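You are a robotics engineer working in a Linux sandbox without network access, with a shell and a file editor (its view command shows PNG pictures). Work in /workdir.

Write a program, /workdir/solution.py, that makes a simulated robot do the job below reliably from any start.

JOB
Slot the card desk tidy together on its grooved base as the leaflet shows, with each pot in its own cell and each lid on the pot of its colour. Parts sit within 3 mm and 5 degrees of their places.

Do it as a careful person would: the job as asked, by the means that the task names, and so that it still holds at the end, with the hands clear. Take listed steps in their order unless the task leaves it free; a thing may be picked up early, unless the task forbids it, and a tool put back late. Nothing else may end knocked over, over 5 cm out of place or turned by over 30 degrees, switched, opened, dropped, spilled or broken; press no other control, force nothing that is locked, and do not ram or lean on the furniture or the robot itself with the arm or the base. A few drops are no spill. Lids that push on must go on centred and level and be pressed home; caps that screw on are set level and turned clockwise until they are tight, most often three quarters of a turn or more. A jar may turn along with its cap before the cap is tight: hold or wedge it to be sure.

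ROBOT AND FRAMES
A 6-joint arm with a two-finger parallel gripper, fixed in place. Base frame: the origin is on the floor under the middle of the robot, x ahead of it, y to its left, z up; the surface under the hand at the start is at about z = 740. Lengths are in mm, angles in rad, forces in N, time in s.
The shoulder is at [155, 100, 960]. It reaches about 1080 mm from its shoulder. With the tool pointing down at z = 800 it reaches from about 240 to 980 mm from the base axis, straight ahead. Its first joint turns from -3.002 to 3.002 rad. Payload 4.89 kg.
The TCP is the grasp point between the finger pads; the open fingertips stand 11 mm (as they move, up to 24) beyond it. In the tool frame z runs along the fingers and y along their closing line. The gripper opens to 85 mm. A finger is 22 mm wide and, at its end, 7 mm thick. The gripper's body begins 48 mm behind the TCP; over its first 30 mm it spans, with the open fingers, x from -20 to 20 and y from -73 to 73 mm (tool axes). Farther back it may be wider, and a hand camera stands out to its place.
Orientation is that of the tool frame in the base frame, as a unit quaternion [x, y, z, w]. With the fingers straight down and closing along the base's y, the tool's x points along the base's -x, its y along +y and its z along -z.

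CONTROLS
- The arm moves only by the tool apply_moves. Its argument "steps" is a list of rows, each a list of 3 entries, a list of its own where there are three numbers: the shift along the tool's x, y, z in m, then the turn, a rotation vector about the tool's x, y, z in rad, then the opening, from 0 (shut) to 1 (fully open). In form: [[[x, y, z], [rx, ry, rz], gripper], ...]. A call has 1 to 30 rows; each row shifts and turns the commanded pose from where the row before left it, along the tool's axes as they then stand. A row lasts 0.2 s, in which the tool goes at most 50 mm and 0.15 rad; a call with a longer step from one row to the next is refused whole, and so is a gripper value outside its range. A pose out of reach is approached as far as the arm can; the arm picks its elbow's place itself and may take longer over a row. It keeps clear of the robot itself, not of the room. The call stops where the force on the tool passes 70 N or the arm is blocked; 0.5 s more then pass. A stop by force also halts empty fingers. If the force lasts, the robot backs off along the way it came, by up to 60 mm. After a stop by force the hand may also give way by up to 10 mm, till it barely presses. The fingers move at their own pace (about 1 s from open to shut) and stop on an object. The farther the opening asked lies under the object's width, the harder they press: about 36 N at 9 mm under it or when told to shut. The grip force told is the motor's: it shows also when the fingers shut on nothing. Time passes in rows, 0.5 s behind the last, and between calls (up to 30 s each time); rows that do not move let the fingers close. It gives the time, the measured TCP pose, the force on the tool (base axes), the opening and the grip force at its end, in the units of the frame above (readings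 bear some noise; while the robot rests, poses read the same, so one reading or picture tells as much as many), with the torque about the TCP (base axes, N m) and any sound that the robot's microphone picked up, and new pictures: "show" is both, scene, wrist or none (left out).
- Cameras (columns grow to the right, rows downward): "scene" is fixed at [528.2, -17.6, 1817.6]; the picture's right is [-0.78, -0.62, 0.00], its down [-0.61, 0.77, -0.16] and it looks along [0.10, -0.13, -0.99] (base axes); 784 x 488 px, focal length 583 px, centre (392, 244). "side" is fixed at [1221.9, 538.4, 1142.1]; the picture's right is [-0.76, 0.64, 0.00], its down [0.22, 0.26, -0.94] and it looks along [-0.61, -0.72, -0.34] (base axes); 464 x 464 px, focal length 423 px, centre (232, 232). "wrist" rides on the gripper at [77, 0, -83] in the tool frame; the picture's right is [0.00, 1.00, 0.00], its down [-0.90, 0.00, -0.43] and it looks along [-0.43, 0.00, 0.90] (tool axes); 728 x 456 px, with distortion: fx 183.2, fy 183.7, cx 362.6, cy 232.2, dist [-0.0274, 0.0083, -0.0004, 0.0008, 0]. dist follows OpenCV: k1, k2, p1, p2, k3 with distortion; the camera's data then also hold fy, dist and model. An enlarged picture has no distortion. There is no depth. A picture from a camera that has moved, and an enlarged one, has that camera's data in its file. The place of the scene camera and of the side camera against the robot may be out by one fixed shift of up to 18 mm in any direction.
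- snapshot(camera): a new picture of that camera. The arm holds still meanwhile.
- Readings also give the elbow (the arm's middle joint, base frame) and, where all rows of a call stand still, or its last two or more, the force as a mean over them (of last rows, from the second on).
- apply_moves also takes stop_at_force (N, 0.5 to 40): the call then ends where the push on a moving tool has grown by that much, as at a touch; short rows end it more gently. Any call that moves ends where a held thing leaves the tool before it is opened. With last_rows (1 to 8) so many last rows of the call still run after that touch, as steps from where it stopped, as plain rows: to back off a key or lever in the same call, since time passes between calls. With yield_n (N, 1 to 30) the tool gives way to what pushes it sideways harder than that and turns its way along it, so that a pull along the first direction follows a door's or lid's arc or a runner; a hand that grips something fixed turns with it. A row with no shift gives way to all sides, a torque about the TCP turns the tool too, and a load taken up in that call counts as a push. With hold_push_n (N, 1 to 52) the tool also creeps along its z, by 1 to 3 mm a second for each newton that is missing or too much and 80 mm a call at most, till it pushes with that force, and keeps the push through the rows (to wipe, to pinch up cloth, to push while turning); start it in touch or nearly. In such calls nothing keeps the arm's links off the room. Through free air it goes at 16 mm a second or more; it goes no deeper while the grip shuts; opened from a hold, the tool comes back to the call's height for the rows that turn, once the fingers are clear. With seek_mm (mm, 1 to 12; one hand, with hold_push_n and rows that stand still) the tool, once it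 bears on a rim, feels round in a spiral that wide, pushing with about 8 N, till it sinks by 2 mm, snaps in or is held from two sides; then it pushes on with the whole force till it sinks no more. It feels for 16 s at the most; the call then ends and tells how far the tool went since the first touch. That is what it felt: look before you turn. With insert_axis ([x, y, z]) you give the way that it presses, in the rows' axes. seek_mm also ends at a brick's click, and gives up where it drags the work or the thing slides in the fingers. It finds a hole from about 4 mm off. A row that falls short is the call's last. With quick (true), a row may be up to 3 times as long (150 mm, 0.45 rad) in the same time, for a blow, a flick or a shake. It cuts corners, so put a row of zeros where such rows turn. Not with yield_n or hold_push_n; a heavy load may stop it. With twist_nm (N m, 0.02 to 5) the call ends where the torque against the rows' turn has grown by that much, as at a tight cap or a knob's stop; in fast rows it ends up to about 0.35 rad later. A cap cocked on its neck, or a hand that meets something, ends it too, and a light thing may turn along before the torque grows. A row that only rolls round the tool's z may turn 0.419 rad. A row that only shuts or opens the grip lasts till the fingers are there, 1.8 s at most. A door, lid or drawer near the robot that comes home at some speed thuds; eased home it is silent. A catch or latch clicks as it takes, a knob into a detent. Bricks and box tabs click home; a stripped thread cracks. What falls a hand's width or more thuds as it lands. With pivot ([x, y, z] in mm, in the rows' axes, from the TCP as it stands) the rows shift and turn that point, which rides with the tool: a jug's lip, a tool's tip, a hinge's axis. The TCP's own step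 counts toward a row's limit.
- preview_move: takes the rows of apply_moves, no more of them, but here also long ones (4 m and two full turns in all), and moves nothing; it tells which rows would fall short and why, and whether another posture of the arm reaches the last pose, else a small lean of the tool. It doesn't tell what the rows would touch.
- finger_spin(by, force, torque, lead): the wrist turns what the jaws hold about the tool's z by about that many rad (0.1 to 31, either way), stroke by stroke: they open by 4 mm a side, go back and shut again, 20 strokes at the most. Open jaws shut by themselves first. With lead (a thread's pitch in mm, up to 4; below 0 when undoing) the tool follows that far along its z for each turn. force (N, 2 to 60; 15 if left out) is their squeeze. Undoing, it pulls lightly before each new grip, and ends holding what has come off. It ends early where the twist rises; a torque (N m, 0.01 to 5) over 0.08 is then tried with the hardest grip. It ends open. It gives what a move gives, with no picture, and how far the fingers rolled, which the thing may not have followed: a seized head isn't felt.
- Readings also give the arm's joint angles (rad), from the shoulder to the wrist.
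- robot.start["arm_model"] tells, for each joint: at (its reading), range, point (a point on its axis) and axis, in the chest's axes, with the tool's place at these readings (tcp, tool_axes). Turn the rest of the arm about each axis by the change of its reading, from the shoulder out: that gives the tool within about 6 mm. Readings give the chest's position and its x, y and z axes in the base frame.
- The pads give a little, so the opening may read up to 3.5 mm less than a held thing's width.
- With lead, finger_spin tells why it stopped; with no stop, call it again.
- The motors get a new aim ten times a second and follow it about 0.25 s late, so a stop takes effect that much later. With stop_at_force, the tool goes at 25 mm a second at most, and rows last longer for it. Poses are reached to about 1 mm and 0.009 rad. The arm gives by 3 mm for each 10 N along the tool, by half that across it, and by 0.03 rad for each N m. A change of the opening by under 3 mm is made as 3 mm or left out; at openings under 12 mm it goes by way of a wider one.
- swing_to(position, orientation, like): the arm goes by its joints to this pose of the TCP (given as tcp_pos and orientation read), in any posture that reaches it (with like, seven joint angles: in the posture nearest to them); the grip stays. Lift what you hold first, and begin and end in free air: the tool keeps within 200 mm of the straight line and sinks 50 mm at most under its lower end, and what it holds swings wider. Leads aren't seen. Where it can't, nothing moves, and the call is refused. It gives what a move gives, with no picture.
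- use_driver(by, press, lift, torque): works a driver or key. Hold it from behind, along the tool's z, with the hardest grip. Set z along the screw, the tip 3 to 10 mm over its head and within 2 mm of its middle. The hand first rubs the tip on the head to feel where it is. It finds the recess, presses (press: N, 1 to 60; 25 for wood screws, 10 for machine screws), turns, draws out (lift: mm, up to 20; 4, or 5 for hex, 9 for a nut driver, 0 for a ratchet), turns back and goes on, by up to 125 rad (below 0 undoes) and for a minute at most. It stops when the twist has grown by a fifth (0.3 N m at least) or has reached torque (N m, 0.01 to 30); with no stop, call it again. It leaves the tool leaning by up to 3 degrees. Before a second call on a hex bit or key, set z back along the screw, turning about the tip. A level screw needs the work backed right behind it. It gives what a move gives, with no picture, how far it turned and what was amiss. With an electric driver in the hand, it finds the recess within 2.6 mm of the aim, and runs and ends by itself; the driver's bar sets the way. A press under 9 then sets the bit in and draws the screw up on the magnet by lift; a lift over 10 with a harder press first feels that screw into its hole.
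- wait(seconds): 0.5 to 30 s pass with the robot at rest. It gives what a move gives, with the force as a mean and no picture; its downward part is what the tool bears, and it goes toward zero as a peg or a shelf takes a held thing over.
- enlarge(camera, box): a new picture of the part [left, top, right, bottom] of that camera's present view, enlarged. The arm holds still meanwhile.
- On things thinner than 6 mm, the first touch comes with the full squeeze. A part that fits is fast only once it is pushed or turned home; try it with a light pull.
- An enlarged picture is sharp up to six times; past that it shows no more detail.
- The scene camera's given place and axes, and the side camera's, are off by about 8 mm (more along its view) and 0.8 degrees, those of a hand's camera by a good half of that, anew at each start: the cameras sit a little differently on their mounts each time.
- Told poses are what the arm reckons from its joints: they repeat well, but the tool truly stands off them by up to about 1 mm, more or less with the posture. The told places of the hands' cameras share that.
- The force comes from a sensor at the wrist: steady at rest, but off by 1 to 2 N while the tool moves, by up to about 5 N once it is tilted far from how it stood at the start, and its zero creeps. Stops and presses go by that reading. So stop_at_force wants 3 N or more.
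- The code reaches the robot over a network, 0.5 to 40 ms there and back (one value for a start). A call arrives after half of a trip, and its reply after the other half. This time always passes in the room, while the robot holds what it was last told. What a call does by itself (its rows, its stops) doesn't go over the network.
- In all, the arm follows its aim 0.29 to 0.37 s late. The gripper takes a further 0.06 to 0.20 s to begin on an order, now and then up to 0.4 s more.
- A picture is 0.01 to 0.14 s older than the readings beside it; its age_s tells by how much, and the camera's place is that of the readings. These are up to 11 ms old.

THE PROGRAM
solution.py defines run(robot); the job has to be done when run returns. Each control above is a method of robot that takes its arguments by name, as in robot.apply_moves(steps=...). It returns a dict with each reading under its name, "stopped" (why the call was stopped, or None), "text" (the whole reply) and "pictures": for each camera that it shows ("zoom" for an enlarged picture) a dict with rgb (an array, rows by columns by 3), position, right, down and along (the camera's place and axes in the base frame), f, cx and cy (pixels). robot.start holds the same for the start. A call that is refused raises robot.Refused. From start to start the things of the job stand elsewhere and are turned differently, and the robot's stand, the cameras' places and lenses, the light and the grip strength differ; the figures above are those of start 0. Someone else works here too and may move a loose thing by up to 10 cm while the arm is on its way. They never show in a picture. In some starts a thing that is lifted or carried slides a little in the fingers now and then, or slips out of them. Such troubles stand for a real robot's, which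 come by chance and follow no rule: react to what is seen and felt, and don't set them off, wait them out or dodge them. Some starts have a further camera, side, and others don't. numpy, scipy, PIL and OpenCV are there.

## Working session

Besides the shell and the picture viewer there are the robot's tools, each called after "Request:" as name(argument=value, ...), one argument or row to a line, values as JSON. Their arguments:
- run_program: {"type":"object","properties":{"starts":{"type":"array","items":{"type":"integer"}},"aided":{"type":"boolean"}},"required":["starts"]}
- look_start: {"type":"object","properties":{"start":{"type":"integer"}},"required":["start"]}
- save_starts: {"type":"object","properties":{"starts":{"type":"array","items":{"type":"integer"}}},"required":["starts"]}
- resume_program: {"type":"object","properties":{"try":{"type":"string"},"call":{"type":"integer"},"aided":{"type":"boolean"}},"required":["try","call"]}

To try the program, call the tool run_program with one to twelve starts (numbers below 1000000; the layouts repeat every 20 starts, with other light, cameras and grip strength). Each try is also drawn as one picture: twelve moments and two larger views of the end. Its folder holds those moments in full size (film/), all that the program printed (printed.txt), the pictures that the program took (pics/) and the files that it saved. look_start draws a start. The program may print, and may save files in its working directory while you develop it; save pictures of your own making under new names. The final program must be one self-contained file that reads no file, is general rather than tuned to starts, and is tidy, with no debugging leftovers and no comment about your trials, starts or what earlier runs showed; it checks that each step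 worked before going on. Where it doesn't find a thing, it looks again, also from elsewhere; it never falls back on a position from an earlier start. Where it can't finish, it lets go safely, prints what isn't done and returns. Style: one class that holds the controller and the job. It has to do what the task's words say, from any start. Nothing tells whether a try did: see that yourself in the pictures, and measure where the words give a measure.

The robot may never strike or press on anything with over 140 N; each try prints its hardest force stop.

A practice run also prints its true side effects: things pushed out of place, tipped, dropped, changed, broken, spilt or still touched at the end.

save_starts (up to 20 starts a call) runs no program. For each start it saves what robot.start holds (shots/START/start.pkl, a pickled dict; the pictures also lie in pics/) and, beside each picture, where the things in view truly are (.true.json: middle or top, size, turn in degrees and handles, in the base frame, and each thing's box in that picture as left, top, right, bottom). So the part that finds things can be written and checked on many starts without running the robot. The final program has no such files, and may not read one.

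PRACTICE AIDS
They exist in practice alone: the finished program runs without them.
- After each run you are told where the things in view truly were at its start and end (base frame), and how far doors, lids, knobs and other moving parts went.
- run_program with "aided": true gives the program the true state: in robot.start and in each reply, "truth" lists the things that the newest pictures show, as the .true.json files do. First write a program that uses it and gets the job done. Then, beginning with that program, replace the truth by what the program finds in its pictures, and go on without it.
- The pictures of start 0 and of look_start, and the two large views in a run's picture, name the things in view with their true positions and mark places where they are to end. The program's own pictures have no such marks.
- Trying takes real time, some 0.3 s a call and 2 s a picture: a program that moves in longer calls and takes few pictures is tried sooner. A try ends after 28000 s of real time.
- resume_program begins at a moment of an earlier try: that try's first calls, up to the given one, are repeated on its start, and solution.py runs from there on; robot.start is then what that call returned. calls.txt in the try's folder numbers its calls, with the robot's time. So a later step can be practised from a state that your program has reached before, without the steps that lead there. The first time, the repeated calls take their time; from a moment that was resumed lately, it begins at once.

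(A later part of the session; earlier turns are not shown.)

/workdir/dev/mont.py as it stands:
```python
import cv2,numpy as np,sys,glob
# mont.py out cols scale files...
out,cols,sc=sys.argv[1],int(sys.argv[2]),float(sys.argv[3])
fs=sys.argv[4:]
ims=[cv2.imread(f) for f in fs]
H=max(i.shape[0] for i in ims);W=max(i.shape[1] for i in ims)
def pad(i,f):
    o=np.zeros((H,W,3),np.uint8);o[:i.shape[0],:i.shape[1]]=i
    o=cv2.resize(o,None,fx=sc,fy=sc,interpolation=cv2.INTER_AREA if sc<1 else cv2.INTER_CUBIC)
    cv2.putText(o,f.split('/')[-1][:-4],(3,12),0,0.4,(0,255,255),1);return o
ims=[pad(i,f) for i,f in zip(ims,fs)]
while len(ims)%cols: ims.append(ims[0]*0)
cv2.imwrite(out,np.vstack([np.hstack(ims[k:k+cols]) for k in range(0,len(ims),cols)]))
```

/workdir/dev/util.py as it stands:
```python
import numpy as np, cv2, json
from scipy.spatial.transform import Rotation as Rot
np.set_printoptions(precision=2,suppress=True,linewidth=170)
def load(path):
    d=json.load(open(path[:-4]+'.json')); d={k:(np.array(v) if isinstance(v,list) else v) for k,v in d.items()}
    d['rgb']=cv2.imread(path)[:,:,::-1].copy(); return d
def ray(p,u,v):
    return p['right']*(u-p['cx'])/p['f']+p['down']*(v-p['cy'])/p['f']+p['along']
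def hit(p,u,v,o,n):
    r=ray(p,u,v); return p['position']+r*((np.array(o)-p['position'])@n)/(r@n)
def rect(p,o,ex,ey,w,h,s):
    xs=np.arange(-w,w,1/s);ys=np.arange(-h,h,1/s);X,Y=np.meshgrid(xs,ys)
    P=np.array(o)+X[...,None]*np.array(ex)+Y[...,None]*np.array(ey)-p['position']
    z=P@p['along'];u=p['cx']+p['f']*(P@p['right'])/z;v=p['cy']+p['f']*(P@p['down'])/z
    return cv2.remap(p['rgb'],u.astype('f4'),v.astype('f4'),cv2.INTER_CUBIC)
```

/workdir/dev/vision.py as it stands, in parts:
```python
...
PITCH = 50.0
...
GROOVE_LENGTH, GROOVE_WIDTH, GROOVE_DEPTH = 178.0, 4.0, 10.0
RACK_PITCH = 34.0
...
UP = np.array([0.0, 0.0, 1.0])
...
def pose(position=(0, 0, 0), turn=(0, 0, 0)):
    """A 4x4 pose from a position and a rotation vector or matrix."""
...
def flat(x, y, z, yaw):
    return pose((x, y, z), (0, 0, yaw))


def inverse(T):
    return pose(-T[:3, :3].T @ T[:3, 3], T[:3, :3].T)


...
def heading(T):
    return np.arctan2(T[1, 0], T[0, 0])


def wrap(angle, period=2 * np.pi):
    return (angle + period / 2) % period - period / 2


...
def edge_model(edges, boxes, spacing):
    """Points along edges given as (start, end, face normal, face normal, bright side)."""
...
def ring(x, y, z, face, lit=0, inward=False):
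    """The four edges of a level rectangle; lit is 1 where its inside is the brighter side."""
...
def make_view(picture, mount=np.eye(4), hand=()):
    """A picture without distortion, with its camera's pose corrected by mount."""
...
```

View /workdir/pics/a.png

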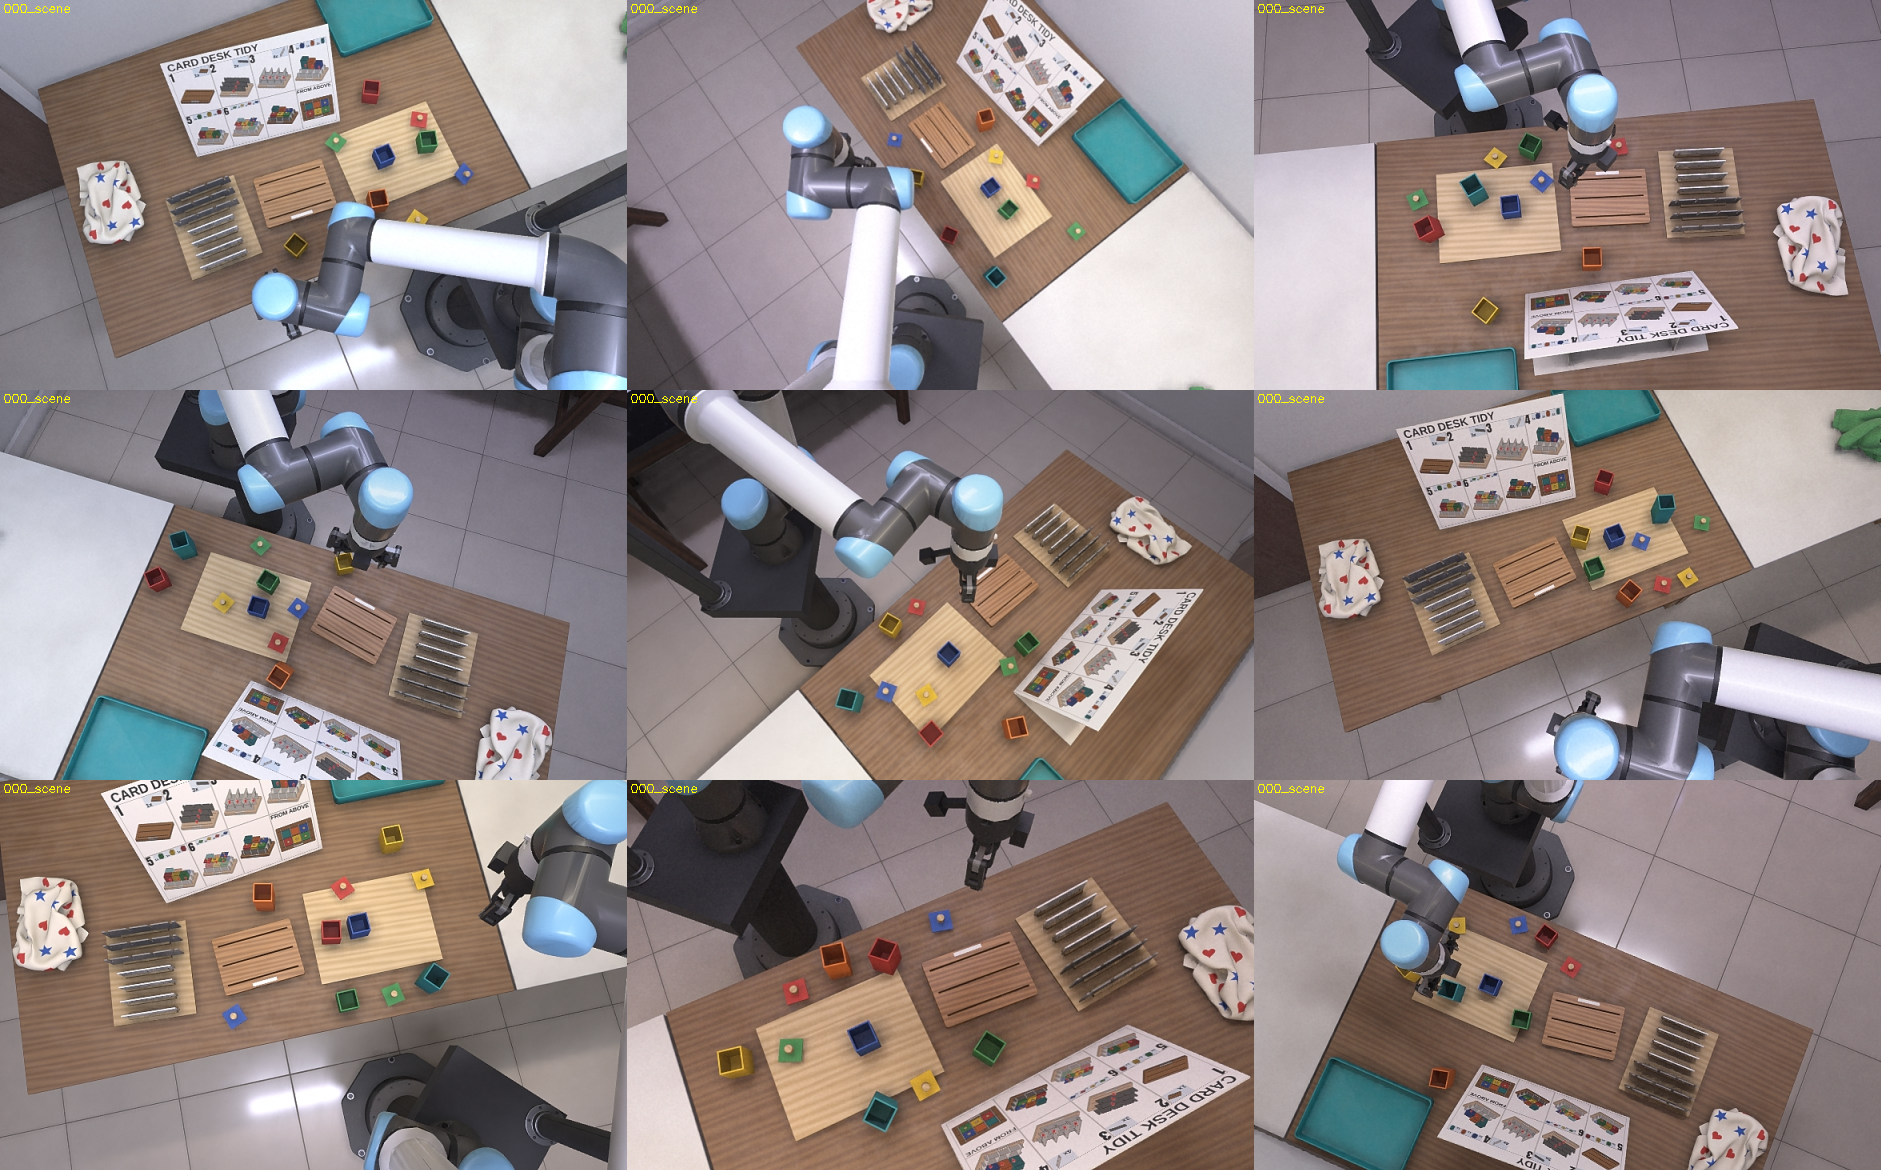

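```bash
cd /workdir; cat > dev/t_leaf.py <<'E'
import sys;sys.path.insert(0,'dev')
from util import *
from scipy.optimize import least_squares
for s in (1,3,5,6,2,11,12,13,14,15):
    p=load(f'shots/{s}/pics/000_scene.png')
    im=cv2.GaussianBlur(p['rgb'],(0,0),.8).astype(float)
    m=((im.min(2)>150)&(im.min(2)/im.max(2)>.8)).astype('u1')
    m=cv2.morphologyEx(m,cv2.MORPH_CLOSE,np.ones((5,5)))
    t=json.load(open(f'shots/{s}/pics/000_scene.true.json'))['things'];b=[x for x in t if x['name']=='grooved base']
    if not b: continue
    b=b[0];y=np.radians(b['yaw']);X=np.array(b['centre'])+np.array([-np.sin(y),np.cos(y),0])*260+[0,0,60]
    q=X-p['position'];u=p['cx']+p['f']*(q@p['right'])/(q@p['along']);v=p['cy']+p['f']*(q@p['down'])/(q@p['along'])
    cs,_=cv2.findContours(m,cv2.RETR_EXTERNAL,cv2.CHAIN_APPROX_NONE)
    c=max([c for c in cs if cv2.contourArea(c)>3000],key=lambda c:cv2.pointPolygonTest(c,(u,v),True))
    ap=cv2.approxPolyDP(cv2.convexHull(c),3,True)[:,0]
    P=np.array([hit(p,a+.5,c+.5,(0,0,740),np.array([0,0,1.])) for a,c in ap])-b['centre']
    R=np.array([[np.cos(y),np.sin(y)],[-np.sin(y),np.cos(y)]])
    print(s,ap.tolist(),(P[:,:2]@R.T).round().tolist())
    if len(ap)==4:
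        L=P[:,:2]@R.T;o=np.argsort(L[:,1]);lo=o[:2][np.argsort(L[o[:2],0])];hi=o[2:][np.argsort(L[o[2:],0])]
        def res(x):
            e=np.array([np.cos(x[2]),np.sin(x[2]),0]);n=np.array([-e[1],e[0],0]);O=np.array([x[0],x[1],742])
            C=np.array([O-e*x[3]/2,O+e*x[3]/2,O-e*x[3]/2+n*x[4]+[0,0,x[5]],O+e*x[3]/2+n*x[4]+[0,0,x[5]]])-p['position']
            z=C@p['along'];return (np.c_[p['cx']+p['f']*(C@p['right'])/z,p['cy']+p['f']*(C@p['down'])/z]-ap[np.r_[lo,hi]]-.5).ravel()
        r=least_squares(res,[X[0],X[1],y,350,100,200]);print('   ',r.x[3:],R@(r.x[:2]-b['centre'][:2]),np.degrees(r.x[2]-y).round(),r.fun)
E
python3 dev/t_leaf.py;python3 dev/mont.py pics/a.png 4 1 shots/{0,1,2,3,4,5,6,7}/pics/000_side.png
```

```text
1 [[409, 30], [424, 150], [247, 195], [200, 80]] [[264.0, 474.0], [199.0, 161.0], [-221.0, 179.0], [-256.0, 496.0]]
    [420.07 147.93 265.48] [-11.83 169.46] -2.0 [-0.5   0.24 -0.49  0.02  0.51  0.12  0.33 -0.35]
3 [[604, 408], [562, 438], [351, 468], [338, 448], [339, 369], [548, 339]] [[-301.0, 333.0], [-210.0, 384.0], [201.0, 412.0], [225.0, 373.0], [216.0, 223.0], [-209.0, 190.0]]
5 [[719, 249], [589, 425], [554, 443], [484, 377], [593, 250]] [[-493.0, 398.0], [72.0, 460.0], [156.0, 436.0], [175.0, 245.0], [-249.0, 199.0]]
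6 [[385, 5], [401, 133], [232, 173], [177, 49]] [[362.0, 562.0], [219.0, 192.0], [-197.0, 282.0], [-194.0, 685.0]]
    [424.87 145.34 267.82] [ 10.81 235.58] -12.0 [-0.06 -0.17  0.02  0.18  0.05  0.16 -0.02 -0.18]
2 [[450, 0], [494, 0], [596, 99], [561, 140], [514, 182], [412, 78]] [[-320.0, 462.0], [-241.0, 568.0], [184.0, 596.0], [218.0, 434.0], [234.0, 249.0], [-184.0, 215.0]]
11 [[512, 0], [556, 0], [663, 172], [556, 231], [455, 67]] [[-213.0, 443.0], [-150.0, 516.0], [286.0, 435.0], [232.0, 174.0], [-180.0, 247.0]]
12 [[369, 110], [213, 169], [0, 141], [0, 0], [339, 0]] [[213.0, 188.0], [-192.0, 306.0], [-576.0, 703.0], [-373.0, 1050.0], [342.0, 486.0]]
13 [[639, 262], [509, 434], [433, 356], [533, 230]] [[-353.0, 488.0], [218.0, 525.0], [207.0, 249.0], [-224.0, 223.0]]
    [432.52 158.02 261.56] [ -7.25 235.54] 4.0 [-0.17  0.12 -0.49  0.68  0.36  0.08  0.15 -0.67]
14 [[407, 0], [485, 0], [604, 76], [577, 125], [532, 186], [379, 85]] [[-343.0, 405.0], [-208.0, 537.0], [130.0, 577.0], [166.0, 435.0], [191.0, 251.0], [-228.0, 193.0]]
15 [[269, 0], [329, 117], [194, 220], [91, 121], [263, 0]] [[273.0, 665.0], [185.0, 255.0], [-242.0, 229.0], [-310.0, 630.0], [259.0, 676.0]]
```

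View /workdir/pics/a.png

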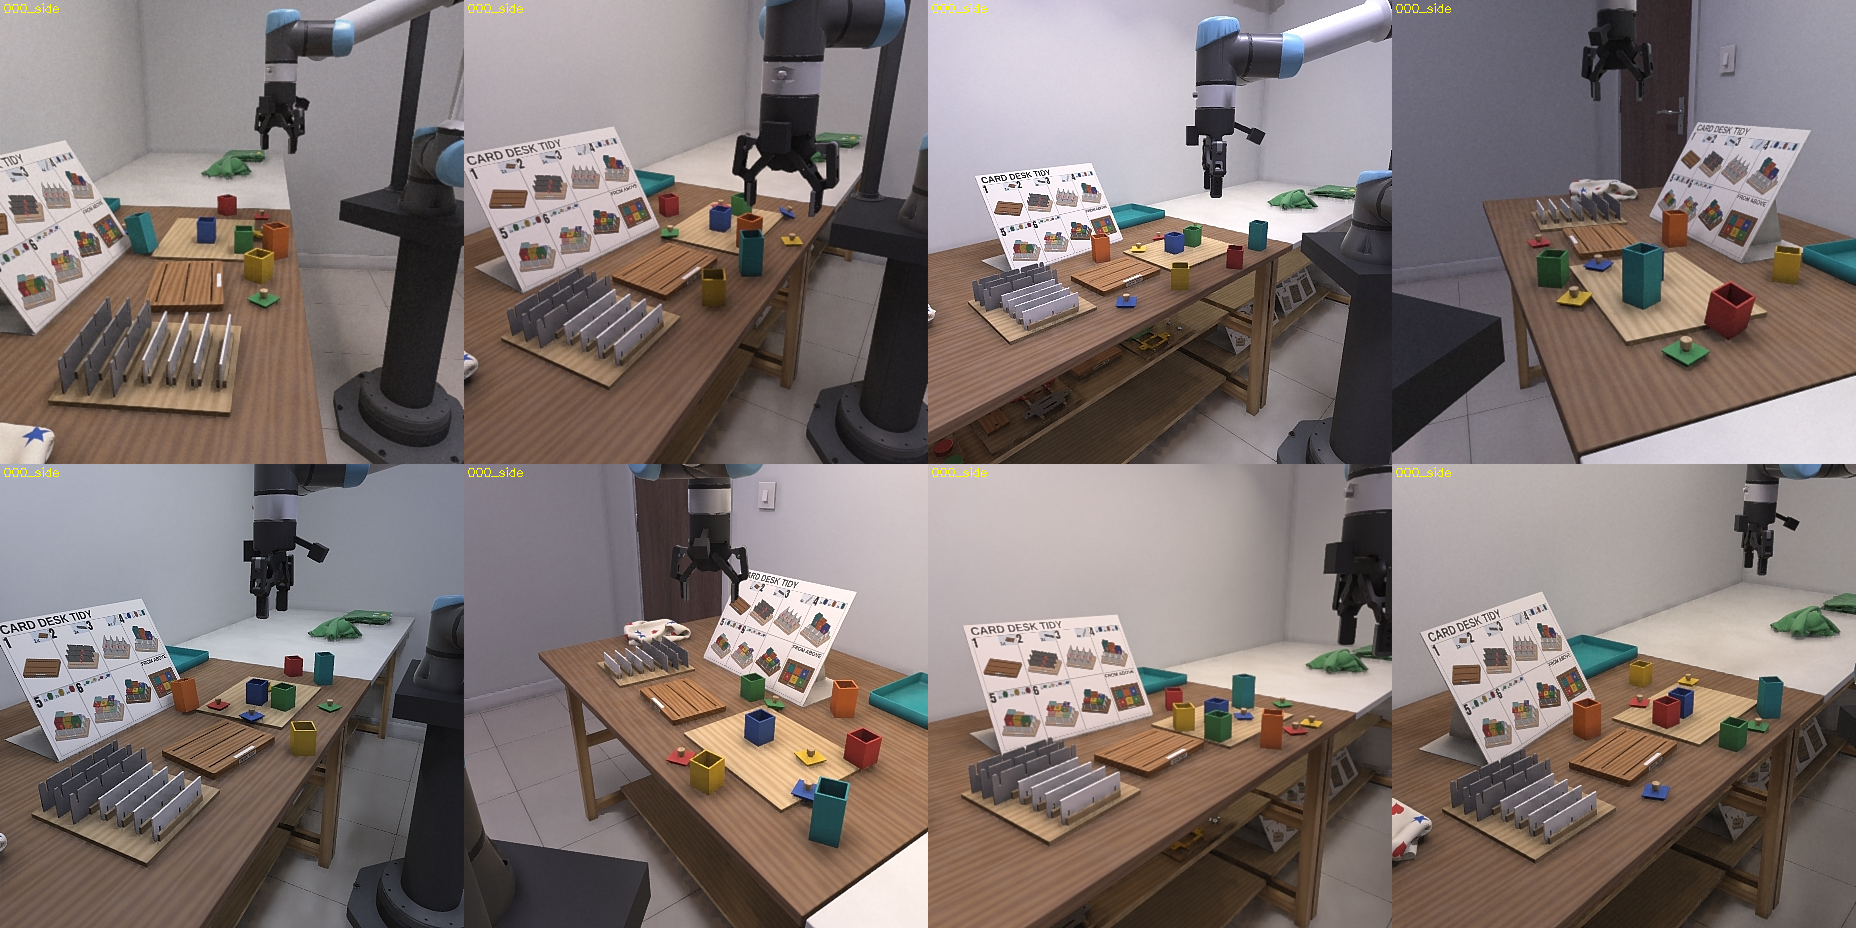

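```bash
cd /workdir
cat > dev/t_rack.py <<'E'
import sys;sys.path.insert(0,'dev')
from util import *
ims=[]
for s in range(18):
    p=load(f'shots/{s}/pics/000_scene.png')
    t=json.load(open(f'shots/{s}/pics/000_scene.true.json'))['things'];w=[x for x in t if 'wall' in x['name']]
    if len(w)<7: continue
    c=np.mean([x['centre'] for x in w],0);L=np.mean([x['centre'] for x in w if 'long' in x['name']],0)
    n=(L-c);n[2]=0;n/=np.linalg.norm(n);e=np.cross(n,[0,0,1])
    ims.append(rect(p,(c[0],c[1],749),e,-n,150,170,1))
while len(ims)%6: ims.append(ims[0]*0)
cv2.imwrite('pics/a.png',np.vstack([np.hstack(ims[k:k+6]) for k in range(0,len(ims),6)])[:,:,::-1])
E
python3 dev/t_rack.py; ls runs/00[2-8]*/pics | head -120 | tr '\n' ' '
```

```text
runs/002_start1/pics: 000_scene.json 000_scene.png 000_side.json 000_side.png 000_wrist.json 000_wrist.png 001_zoom.json 001_zoom.png 002_zoom.json 002_zoom.png 003_zoom.json 003_zoom.png 004_zoom.json 004_zoom.png 005_zoom.json 005_zoom.png 006_zoom.json 006_zoom.png 007_zoom.json 007_zoom.png  runs/003_start1/pics: 000_scene.json 000_scene.png 000_side.json 000_side.png 000_wrist.json 000_wrist.png 023_wrist.json 023_wrist.png 024_zoom.json 024_zoom.png 025_zoom.json 025_zoom.png 027_zoom.json 027_zoom.png 028_zoom.json 028_zoom.png 032_wrist.json 032_wrist.png 033_zoom.json 033_zoom.png 034_zoom.json 034_zoom.png 038_zoom.json 038_zoom.png 039_zoom.json 039_zoom.png 042_zoom.json 042_zoom.png 043_zoom.json 043_zoom.png 047_zoom.json 047_zoom.png 052_zoom.json 052_zoom.png  runs/004_start1/pics: 000_scene.json 000_scene.png 000_side.json 000_side.png 000_wrist.json 000_wrist.png 215_zoom.json 215_zoom.png 221_zoom.json 221_zoom.png 226_zoom.json 226_zoom.png 230_zoom.json 230_zoom.png  runs/005_start1/pics: 000_scene.json 000_scene.png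 000_side.json 000_side.png 000_wrist.json 000_wrist.png 004_zoom.json 004_zoom.png 009_zoom.json 009_zoom.png 013_zoom.json 013_zoom.png 016_zoom.json 016_zoom.png  runs/006_start1/pics: 000_scene.json 000_scene.png 000_side.json 000_side.png 000_wrist.json 000_wrist.png 004_zoom.json 004_zoom.png 009_zoom.json 009_zoom.png 013_zoom.json 013_zoom.png 016_zoom.json 016_zoom.png 017_zoom.json 017_zoom.png 020_zoom.json 020_zoom.png 023_zoom.json 023_zoom.png 025_zoom.json 025_zoom.png 028_zoom.json 028_zoom.png 030_zoom.json 030_zoom.png 032_zoom.json 032_zoom.png 035_zoom.json 
```

View /workdir/pics/a.png

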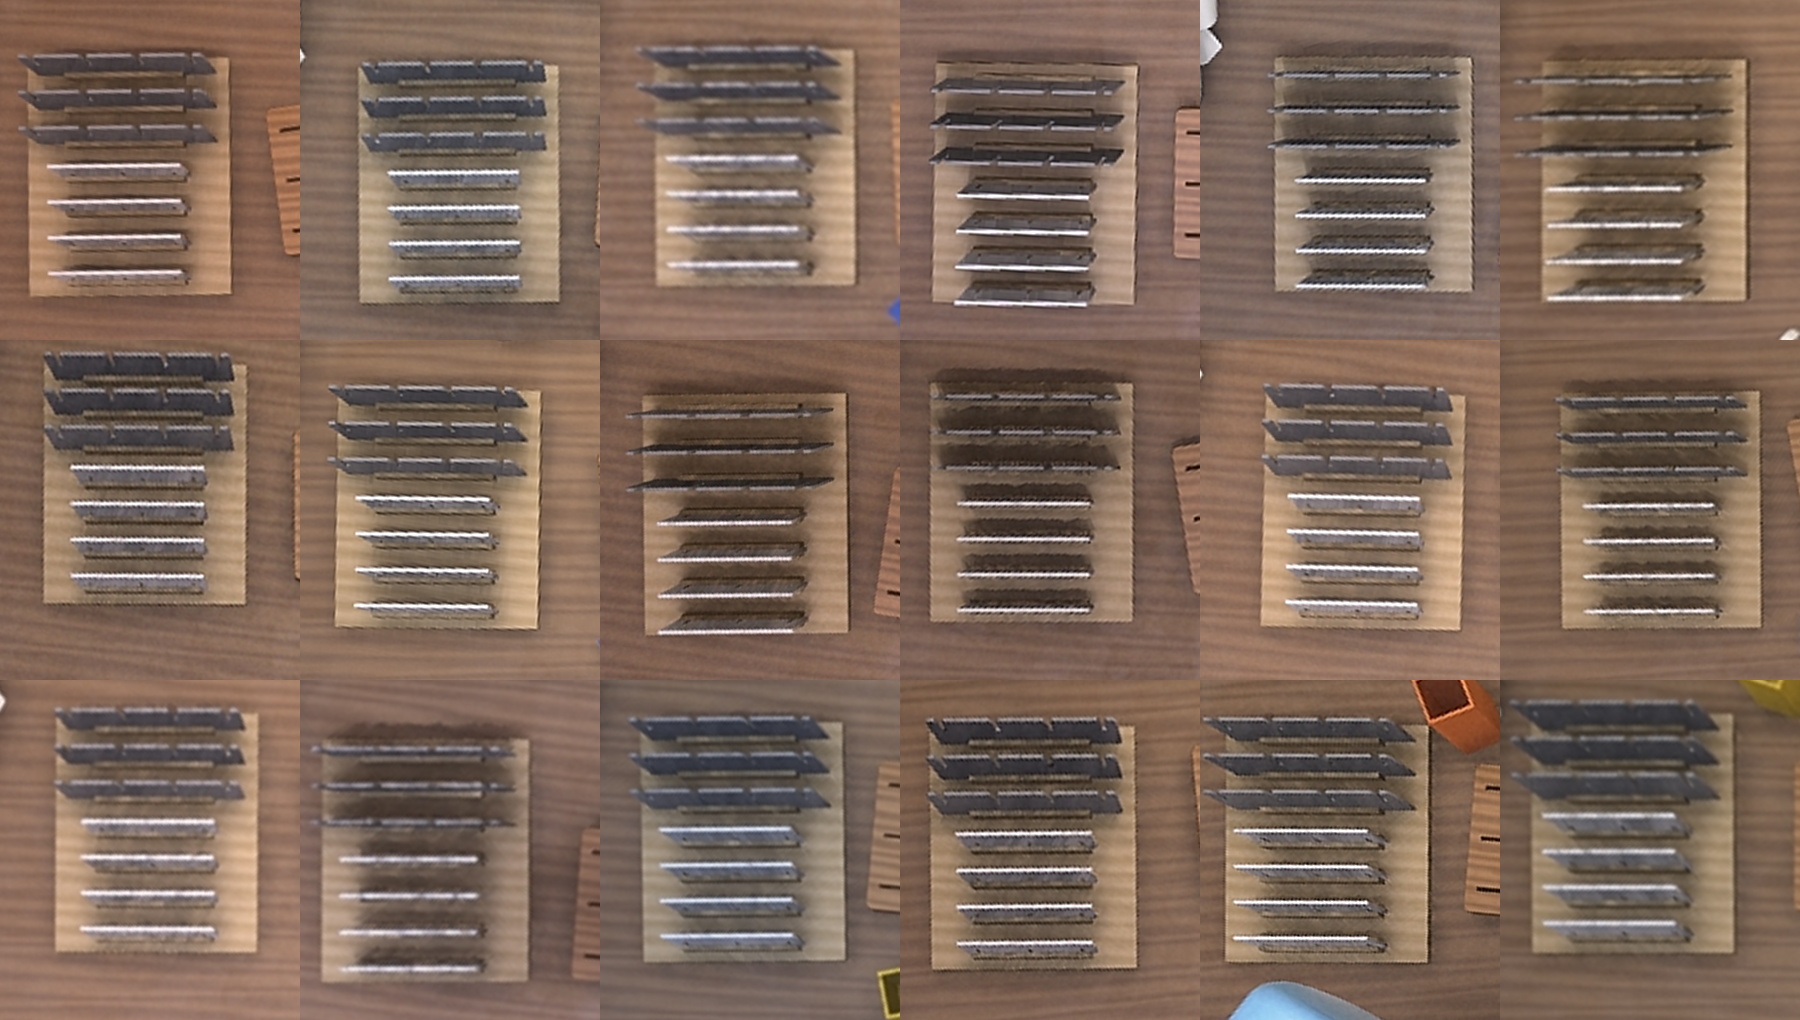

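Request:
save_starts(
  starts=[20,21,22,23,24,25,26,27,28,29,30,31,32,33,34,35,36,37,38,39],
)

```text
shots/20: start.pkl, pics/000_scene.true.json, pics/000_wrist.true.json, pics/000_side.true.json
shots/21: start.pkl, pics/000_scene.true.json, pics/000_wrist.true.json, pics/000_side.true.json
shots/22: start.pkl, pics/000_scene.true.json, pics/000_wrist.true.json, pics/000_side.true.json
shots/23: start.pkl, pics/000_scene.true.json, pics/000_wrist.true.json, pics/000_side.true.json
shots/24: start.pkl, pics/000_scene.true.json, pics/000_wrist.true.json, pics/000_side.true.json
shots/25: start.pkl, pics/000_scene.true.json, pics/000_wrist.true.json, pics/000_side.true.json
shots/26: start.pkl, pics/000_scene.true.json, pics/000_wrist.true.json, pics/000_side.true.json
shots/27: start.pkl, pics/000_scene.true.json, pics/000_wrist.true.json, pics/000_side.true.json
shots/28: start.pkl, pics/000_scene.true.json, pics/000_wrist.true.json, pics/000_side.true.json
shots/29: start.pkl, pics/000_scene.true.json, pics/000_wrist.true.json, pics/000_side.true.json
shots/30: start.pkl, pics/000_scene.true.json, pics/000_wrist.true.json, pics/000_side.true.json
shots/31: start.pkl, pics/000_scene.true.json, pics/000_wrist.true.json, pics/000_side.true.json
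shots/32: start.pkl, pics/000_scene.true.json, pics/000_wrist.true.json, pics/000_side.true.json
shots/33: start.pkl, pics/000_scene.true.json, pics/000_wrist.true.json, pics/000_side.true.json
shots/34: start.pkl, pics/000_scene.true.json, pics/000_wrist.true.json, pics/000_side.true.json
shots/35: start.pkl, pics/000_scene.true.json, pics/000_wrist.true.json, pics/000_side.true.json
shots/36: start.pkl, pics/000_scene.true.json, pics/000_wrist.true.json, pics/000_side.true.json
shots/37: start.pkl, pics/000_scene.true.json, pics/000_wrist.true.json, pics/000_side.true.json
shots/38: start.pkl, pics/000_scene.true.json, pics/000_wrist.true.json, pics/000_side.true.json
shots/39: start.pkl, pics/000_scene.true.json, pics/000_wrist.true.json, pics/000_side.true.json
```

```bash
cd /workdir; ls shots | wc -l; cat > dev/coarse.py <<'E'
from vision import *

def top_view(view, image, frame, half, step):
    """The image as seen from straight above the plane z = 0 of frame, about its origin."""
    T = inverse(view.pose) @ frame
    lens = np.array([[view.f, 0, view.centre[0]], [0, view.f, view.centre[1]], [0, 0, 1]])
    cells = np.array([[step, 0, -half * step], [0, step, -half * step], [0, 0, 1]])
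    return cv2.warpPerspective(image, lens @ T[:3, [0, 1, 3]] @ cells, (2 * half + 1,) * 2,
                               flags=cv2.INTER_LINEAR | cv2.WARP_INVERSE_MAP, borderValue=np.nan)


def scan(view, pattern, middle, radius, yaws, step=2.0):
    """The level pose within radius of middle at which most of the pattern's edges show, and their share."""
    shade = np.log(view.image.mean(2) + 12)
    shade = cv2.GaussianBlur(shade, (0, 0), max(0.1, 0.5 * step * view.f / np.linalg.norm(view.pose[:3, 3] - middle)))
    cells = np.round(pattern.points[:, :2] / step).astype(int)
    ways = np.abs(pattern.bright).argmax(1)
    rim, size = np.abs(cells).max() + 2, int(radius / step)
    best = (-1.0, None)
    for yaw in yaws:
        total = np.zeros((2 * size + 1,) * 2, np.int16)
        for z in np.unique(pattern.points[:, 2]):
            plan = top_view(view, shade, flat(*middle[:2], middle[2] + z, yaw), size + rim, step)
            for way, smear in enumerate(((1, 5), (5, 1))):
                slope = np.nan_to_num(cv2.Sobel(plan, -1, 1 - way, way, ksize=1))
                slope = np.clip(cv2.blur(slope, smear) * 160, -32, 32).astype(np.int16)
                for i in np.flatnonzero((pattern.points[:, 2] == z) & (ways == way)):
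                    u, v = cells[i] + rim - size + size
                    window = slope[v:v + 2 * size + 1, u:u + 2 * size + 1]
                    (np.add if pattern.bright[i, way] > 0 else np.subtract)(total, window, out=total)
        _, score, _, (u, v) = cv2.minMaxLoc(total)
        if score > best[0]:
            best = (score, flat(*middle, yaw) @ pose(((u - size) * step, (v - size) * step, 0)))
    return Record(pose=best[1], support=best[0] / 32 / len(cells))


def base_pattern():
    edges = ring((-30, 30), (-69, -61), 0, UP, lit=1) * 3
    for y in (-PITCH, 0, PITCH):
        edges += ring((-GROOVE_LENGTH / 2, GROOVE_LENGTH / 2), (y - 2, y + 2), 0, UP, lit=-1)
    return edge_model(edges, [], 20.0)


def rack_pattern():
    edges = ring((-100, 100), (-119, 119), 0, UP, lit=1)
    for lane in range(4):
        y = (lane - 3) * RACK_PITCH
        edges += ring((-63, 63), (y - 2, y + 2), 42, UP, lit=1)
    return edge_model(edges, [], 20.0)
E
cat > dev/t_coarse.py <<'E'
import sys,time,pickle,json;sys.path.insert(0,'dev')
from coarse import *
np.set_printoptions(precision=1,suppress=True,linewidth=170)
out={}
for s in range(int(sys.argv[1]),int(sys.argv[2])):
    st=pickle.load(open(f'shots/{s}/start.pkl','rb'));v=make_view(st['pictures']['scene'])
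    t=json.load(open(f'shots/{s}/pics/000_scene.true.json'))['things']
    e,d=v.pose[:3,3],v.pose[:3,2];mid=e+d*(758-e[2])/d[2]
    t0=time.time();b=scan(v,base_pattern(),mid,600,np.radians(np.arange(0,360,3)));t1=time.time()
    r=scan(v,rack_pattern(),mid-[0,0,9],600,np.radians(np.arange(0,360,3)));t2=time.time()
    B=[x for x in t if x['name']=='grooved base'];w=[x for x in t if 'wall' in x['name']]
    eb=(b.pose[:2,3]-B[0]['centre'][:2],round(np.degrees(wrap(heading(b.pose)-np.radians(B[0]['yaw']))),1)) if B else None
    er=(r.pose[:2,3]-np.mean([x['centre'] for x in w],0)[:2],round(np.degrees(wrap(heading(r.pose)-np.radians(w[0]['yaw']))),1),len(w)) if w else None
    print(s,'base %.2f'%b.support,*eb,'rack %.2f'%r.support,*er,'%.1f %.1f'%(t1-t0,t2-t1),flush=True)
    out[s]=(b,r)
pickle.dump(out,open(f'dev/coarse{sys.argv[1]}.pkl','wb'))
E
(python3 dev/t_coarse.py 0 20 > /tmp/a.txt 2>&1 &  python3 dev/t_coarse.py 20 40 > /tmp/b.txt 2>&1; wait); cat /tmp/a.txt /tmp/b.txt
```

```text
40
0 base 0.78 [ 9.3 18.4] 2.0 rack 0.71 [ 8.2 19.1] 0.0 7 1.6 3.0
1 base 0.88 [-8.3 12.4] 1.0 rack 0.70 [-9.  14.9] 0.0 7 1.5 2.8
2 base 0.78 [-1.5 -6.7] 0.0 rack 0.65 [-3.1 -7.3] -1.0 7 1.4 2.6
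3 base 0.85 [ 0.1 20. ] -0.0 rack 0.78 [ 3.6 21.1] -0.0 7 1.5 2.7
4 base 0.96 [ -3.4 -20.3] -1.0 rack 0.66 [ -4.1 -21.3] 0.0 7 1.4 2.8
5 base 0.65 [-3.6  6.3] 2.0 rack 0.70 [-0.4 12.7] 1.0 7 1.8 3.6
6 base 0.81 [ 17.1 -15.2] -2.0 rack 0.68 [ 21.4 -13.1] -1.0 7 2.6 3.5
7 base 0.96 [5.  6.9] -1.0 rack 0.69 [9.1 6.9] -0.0 7 1.8 3.1
8 base 0.80 [-1.5  2.4] 1.0 rack 0.85 [1.4 6.9] 1.0 7 1.8 2.8
9 base 0.93 [15.9 -8.1] -1.0 rack 0.73 [21.3 -8.2] -1.0 7 1.5 3.2
10 base 0.90 [-13.3  -4.4] -1.0 rack 0.69 [-81.5  63.6] 179.0 7 1.9 2.5
11 base 0.92 [-6.2 -9.1] -0.0 rack 0.66 [-8.8 -7.1] 2.0 7 1.4 2.7
12 base 0.72 [  3.3 -18.7] -1.0 rack 0.54 [-65.   56.6] -179.0 7 1.6 2.8
13 base 0.67 [ 5.  20.2] 1.0 rack 0.59 [ 7.8 23.9] -1.0 7 1.4 2.6
14 base 0.80 [ 8.1 -5.6] -1.0 rack 0.59 [-65.1  70.3] 179.0 7 1.5 2.6
15 base 0.79 [9.8 4.7] 1.0 rack 0.61 [14.1 10.3] 0.0 7 1.4 2.7
16 base 0.98 [17.3  8.1] -1.0 rack 0.63 [-43.1  89.1] -179.0 7 1.4 2.6
17 base 0.74 [20.8 -3.5] -1.0 rack 0.59 [21.5 -0.7] -1.0 7 1.4 2.5
18 base 0.84 [-23.9  -0.8] 0.0 rack 0.61 [-79.9  81.2] -180.0 7 1.3 2.5
19 base 0.80 [6.1 4.2] -1.0 rack 0.65 [8.8 7.6] -1.0 7 1.5 2.6
20 base 0.86 [-19.   -6.3] -1.0 rack 0.63 [-90.3  62. ] -180.0 7 1.7 3.2
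21 base 0.81 [25.  -1.2] 1.0 rack 0.71 [26.2 -1.2] 0.0 7 1.5 2.9
22 base 0.88 [  2.5 -18.4] 0.0 rack 0.61 [  3.7 -15.3] -1.0 7 1.4 2.7
23 base 0.80 [-2. -3.] -0.0 rack 0.62 [0.3 2.3] -0.0 7 1.4 2.7
24 base 0.82 [-21.1  -4. ] -1.0 rack 0.80 [-24.5  -3.8] 0.0 7 1.4 2.7
25 base 0.69 [7.  7.8] 2.0 rack 0.61 [10.  11.1] 1.0 7 2.2 3.7
26 base 0.50 [13.8  9.2] -2.0 rack 0.64 [22.1 15.6] -1.0 7 2.5 3.2
27 base 0.73 [  5.5 -14.7] -1.0 rack 0.62 [  9.2 -10.4] -0.0 7 1.5 3.0
28 base 0.69 [15.1  0.4] -2.0 rack 0.53 [22.   3.4] -2.0 7 1.6 3.4
29 base 0.35 [215.8  -2.8] -7.0 rack 0.63 [-10.9  -9.8] -1.0 7 1.8 3.2
30 base 0.76 [13.9  8. ] -1.0 rack 0.58 [17.8  9.1] -1.0 7 1.4 2.7
31 base 0.87 [ 4.7 12.6] -0.0 rack 0.67 [ 5.7 14.9] 2.0 7 1.5 2.7
32 base 0.65 [-7.3 -8.5] -1.0 rack 0.59 [-4.7 -1.8] 1.0 7 1.4 2.6
33 base 0.76 [-15.5  12.5] 1.0 rack 0.72 [-13.1  10. ] -1.0 7 1.5 2.6
34 base 0.89 [17.   4.3] -1.0 rack 0.63 [-54.   76.8] 179.0 7 1.4 2.6
35 base 0.64 [11.9 -3.6] 1.0 rack 0.70 [11.7 -0.8] 0.0 7 1.4 2.6
36 base 0.76 [ 11.2 -18.1] -1.0 rack 0.63 [ 10.5 -20.9] 1.0 7 1.3 2.4
37 base 0.77 [-4.7  0.3] -1.0 rack 0.63 [-73.7  77.5] 179.0 7 1.2 2.2
38 base 0.73 [  8.5 -12.2] 0.0 rack 0.55 [14.4 -4.8] -0.0 7 1.3 2.5
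39 base 0.92 [-14.2  -1.5] -1.0 rack 0.63 [-87.8  69.6] 179.0 7 1.4 2.6
```

```bash
cd /workdir; cat > dev/t_coarse2.py <<'E'
import sys,time,pickle,json;sys.path.insert(0,'dev')
from coarse import *
np.set_printoptions(precision=2,suppress=True,linewidth=170)
C={**pickle.load(open('dev/coarse0.pkl','rb')),**pickle.load(open('dev/coarse20.pkl','rb'))}
for s in range(0,40,3):
    st=pickle.load(open(f'shots/{s}/start.pkl','rb'));v=make_view(st['pictures']['scene'])
    t=json.load(open(f'shots/{s}/pics/000_scene.true.json'))['things'];w=[x for x in t if 'wall' in x['name']]
    c=np.mean([x['centre'] for x in w],0);c[2]=749;yaw=np.radians(w[0]['yaw'])
    res=[]
    for hx,hy in ((100,119),(98,119),(102,119),(100,117),(100,121)):
        p=edge_model(ring((-hx, hx), (-hy, hy), 0, UP, lit=1),[],10)
        r=scan(v,p,c,36,yaw+np.radians(np.arange(-3,3,.5)));res.append(r.support)
        if hx==100 and hy==119: P=r.pose
    e=[]
    for lane in range(4):
        y = (lane - 3) * RACK_PITCH
        e += ring((-63, 63), (y - 2, y + 2), 42, UP, lit=1)
    r=scan(v,edge_model(e,[],10),c,36,[heading(P)])
    print(s,np.array(res),r.support.__round__(2),(inverse(P)@r.pose)[:2,3])
E
python3 dev/t_coarse2.py
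```

```text
0 [0.79 0.67 0.77 0.62 0.79] 0.95 [ 2. -4.]
3 [0.83 0.69 0.84 0.62 0.83] 0.88 [0. 0.]
6 [0.67 0.45 0.68 0.71 0.67] 0.89 [ 0. -2.]
9 [0.78 0.53 0.8  0.81 0.77] 0.87 [0. 0.]
12 [0.59 0.4  0.6  0.6  0.59] 0.84 [ 0. -4.]
15 [0.49 0.42 0.67 0.57 0.49] 0.83 [0. 0.]
18 [0.68 0.59 0.59 0.61 0.68] 0.86 [ 0. -4.]
21 [0.55 0.42 0.55 0.59 0.55] 0.87 [0. 0.]
24 [0.8  0.8  0.61 0.59 0.79] 0.93 [ 0. -2.]
27 [0.59 0.46 0.65 0.63 0.59] 0.67 [ 0. -2.]
30 [0.64 0.43 0.68 0.57 0.63] 0.81 [ 0. -4.]
33 [0.73 0.65 0.74 0.67 0.72] 0.74 [-2.  2.]
36 [0.56 0.58 0.45 0.73 0.56] 0.84 [-2. -6.]
39 [0.73 0.72 0.54 0.63 0.73] 0.92 [ 0. -4.]
```

```bash
cd /workdir; python3 dev/mont.py pics/a.png 5 0.5 runs/005_start1/pics/*zoom.png runs/006_start1/pics/0{04,09,13,16,17}_zoom.png runs/007_start1/pics/*zoom.png runs/008_start1/pics/*zoom.png; python3 -c "
import cv2;print(cv2.imread('pics/a.png').shape)"
```

```text
(1856, 1820, 3)
```

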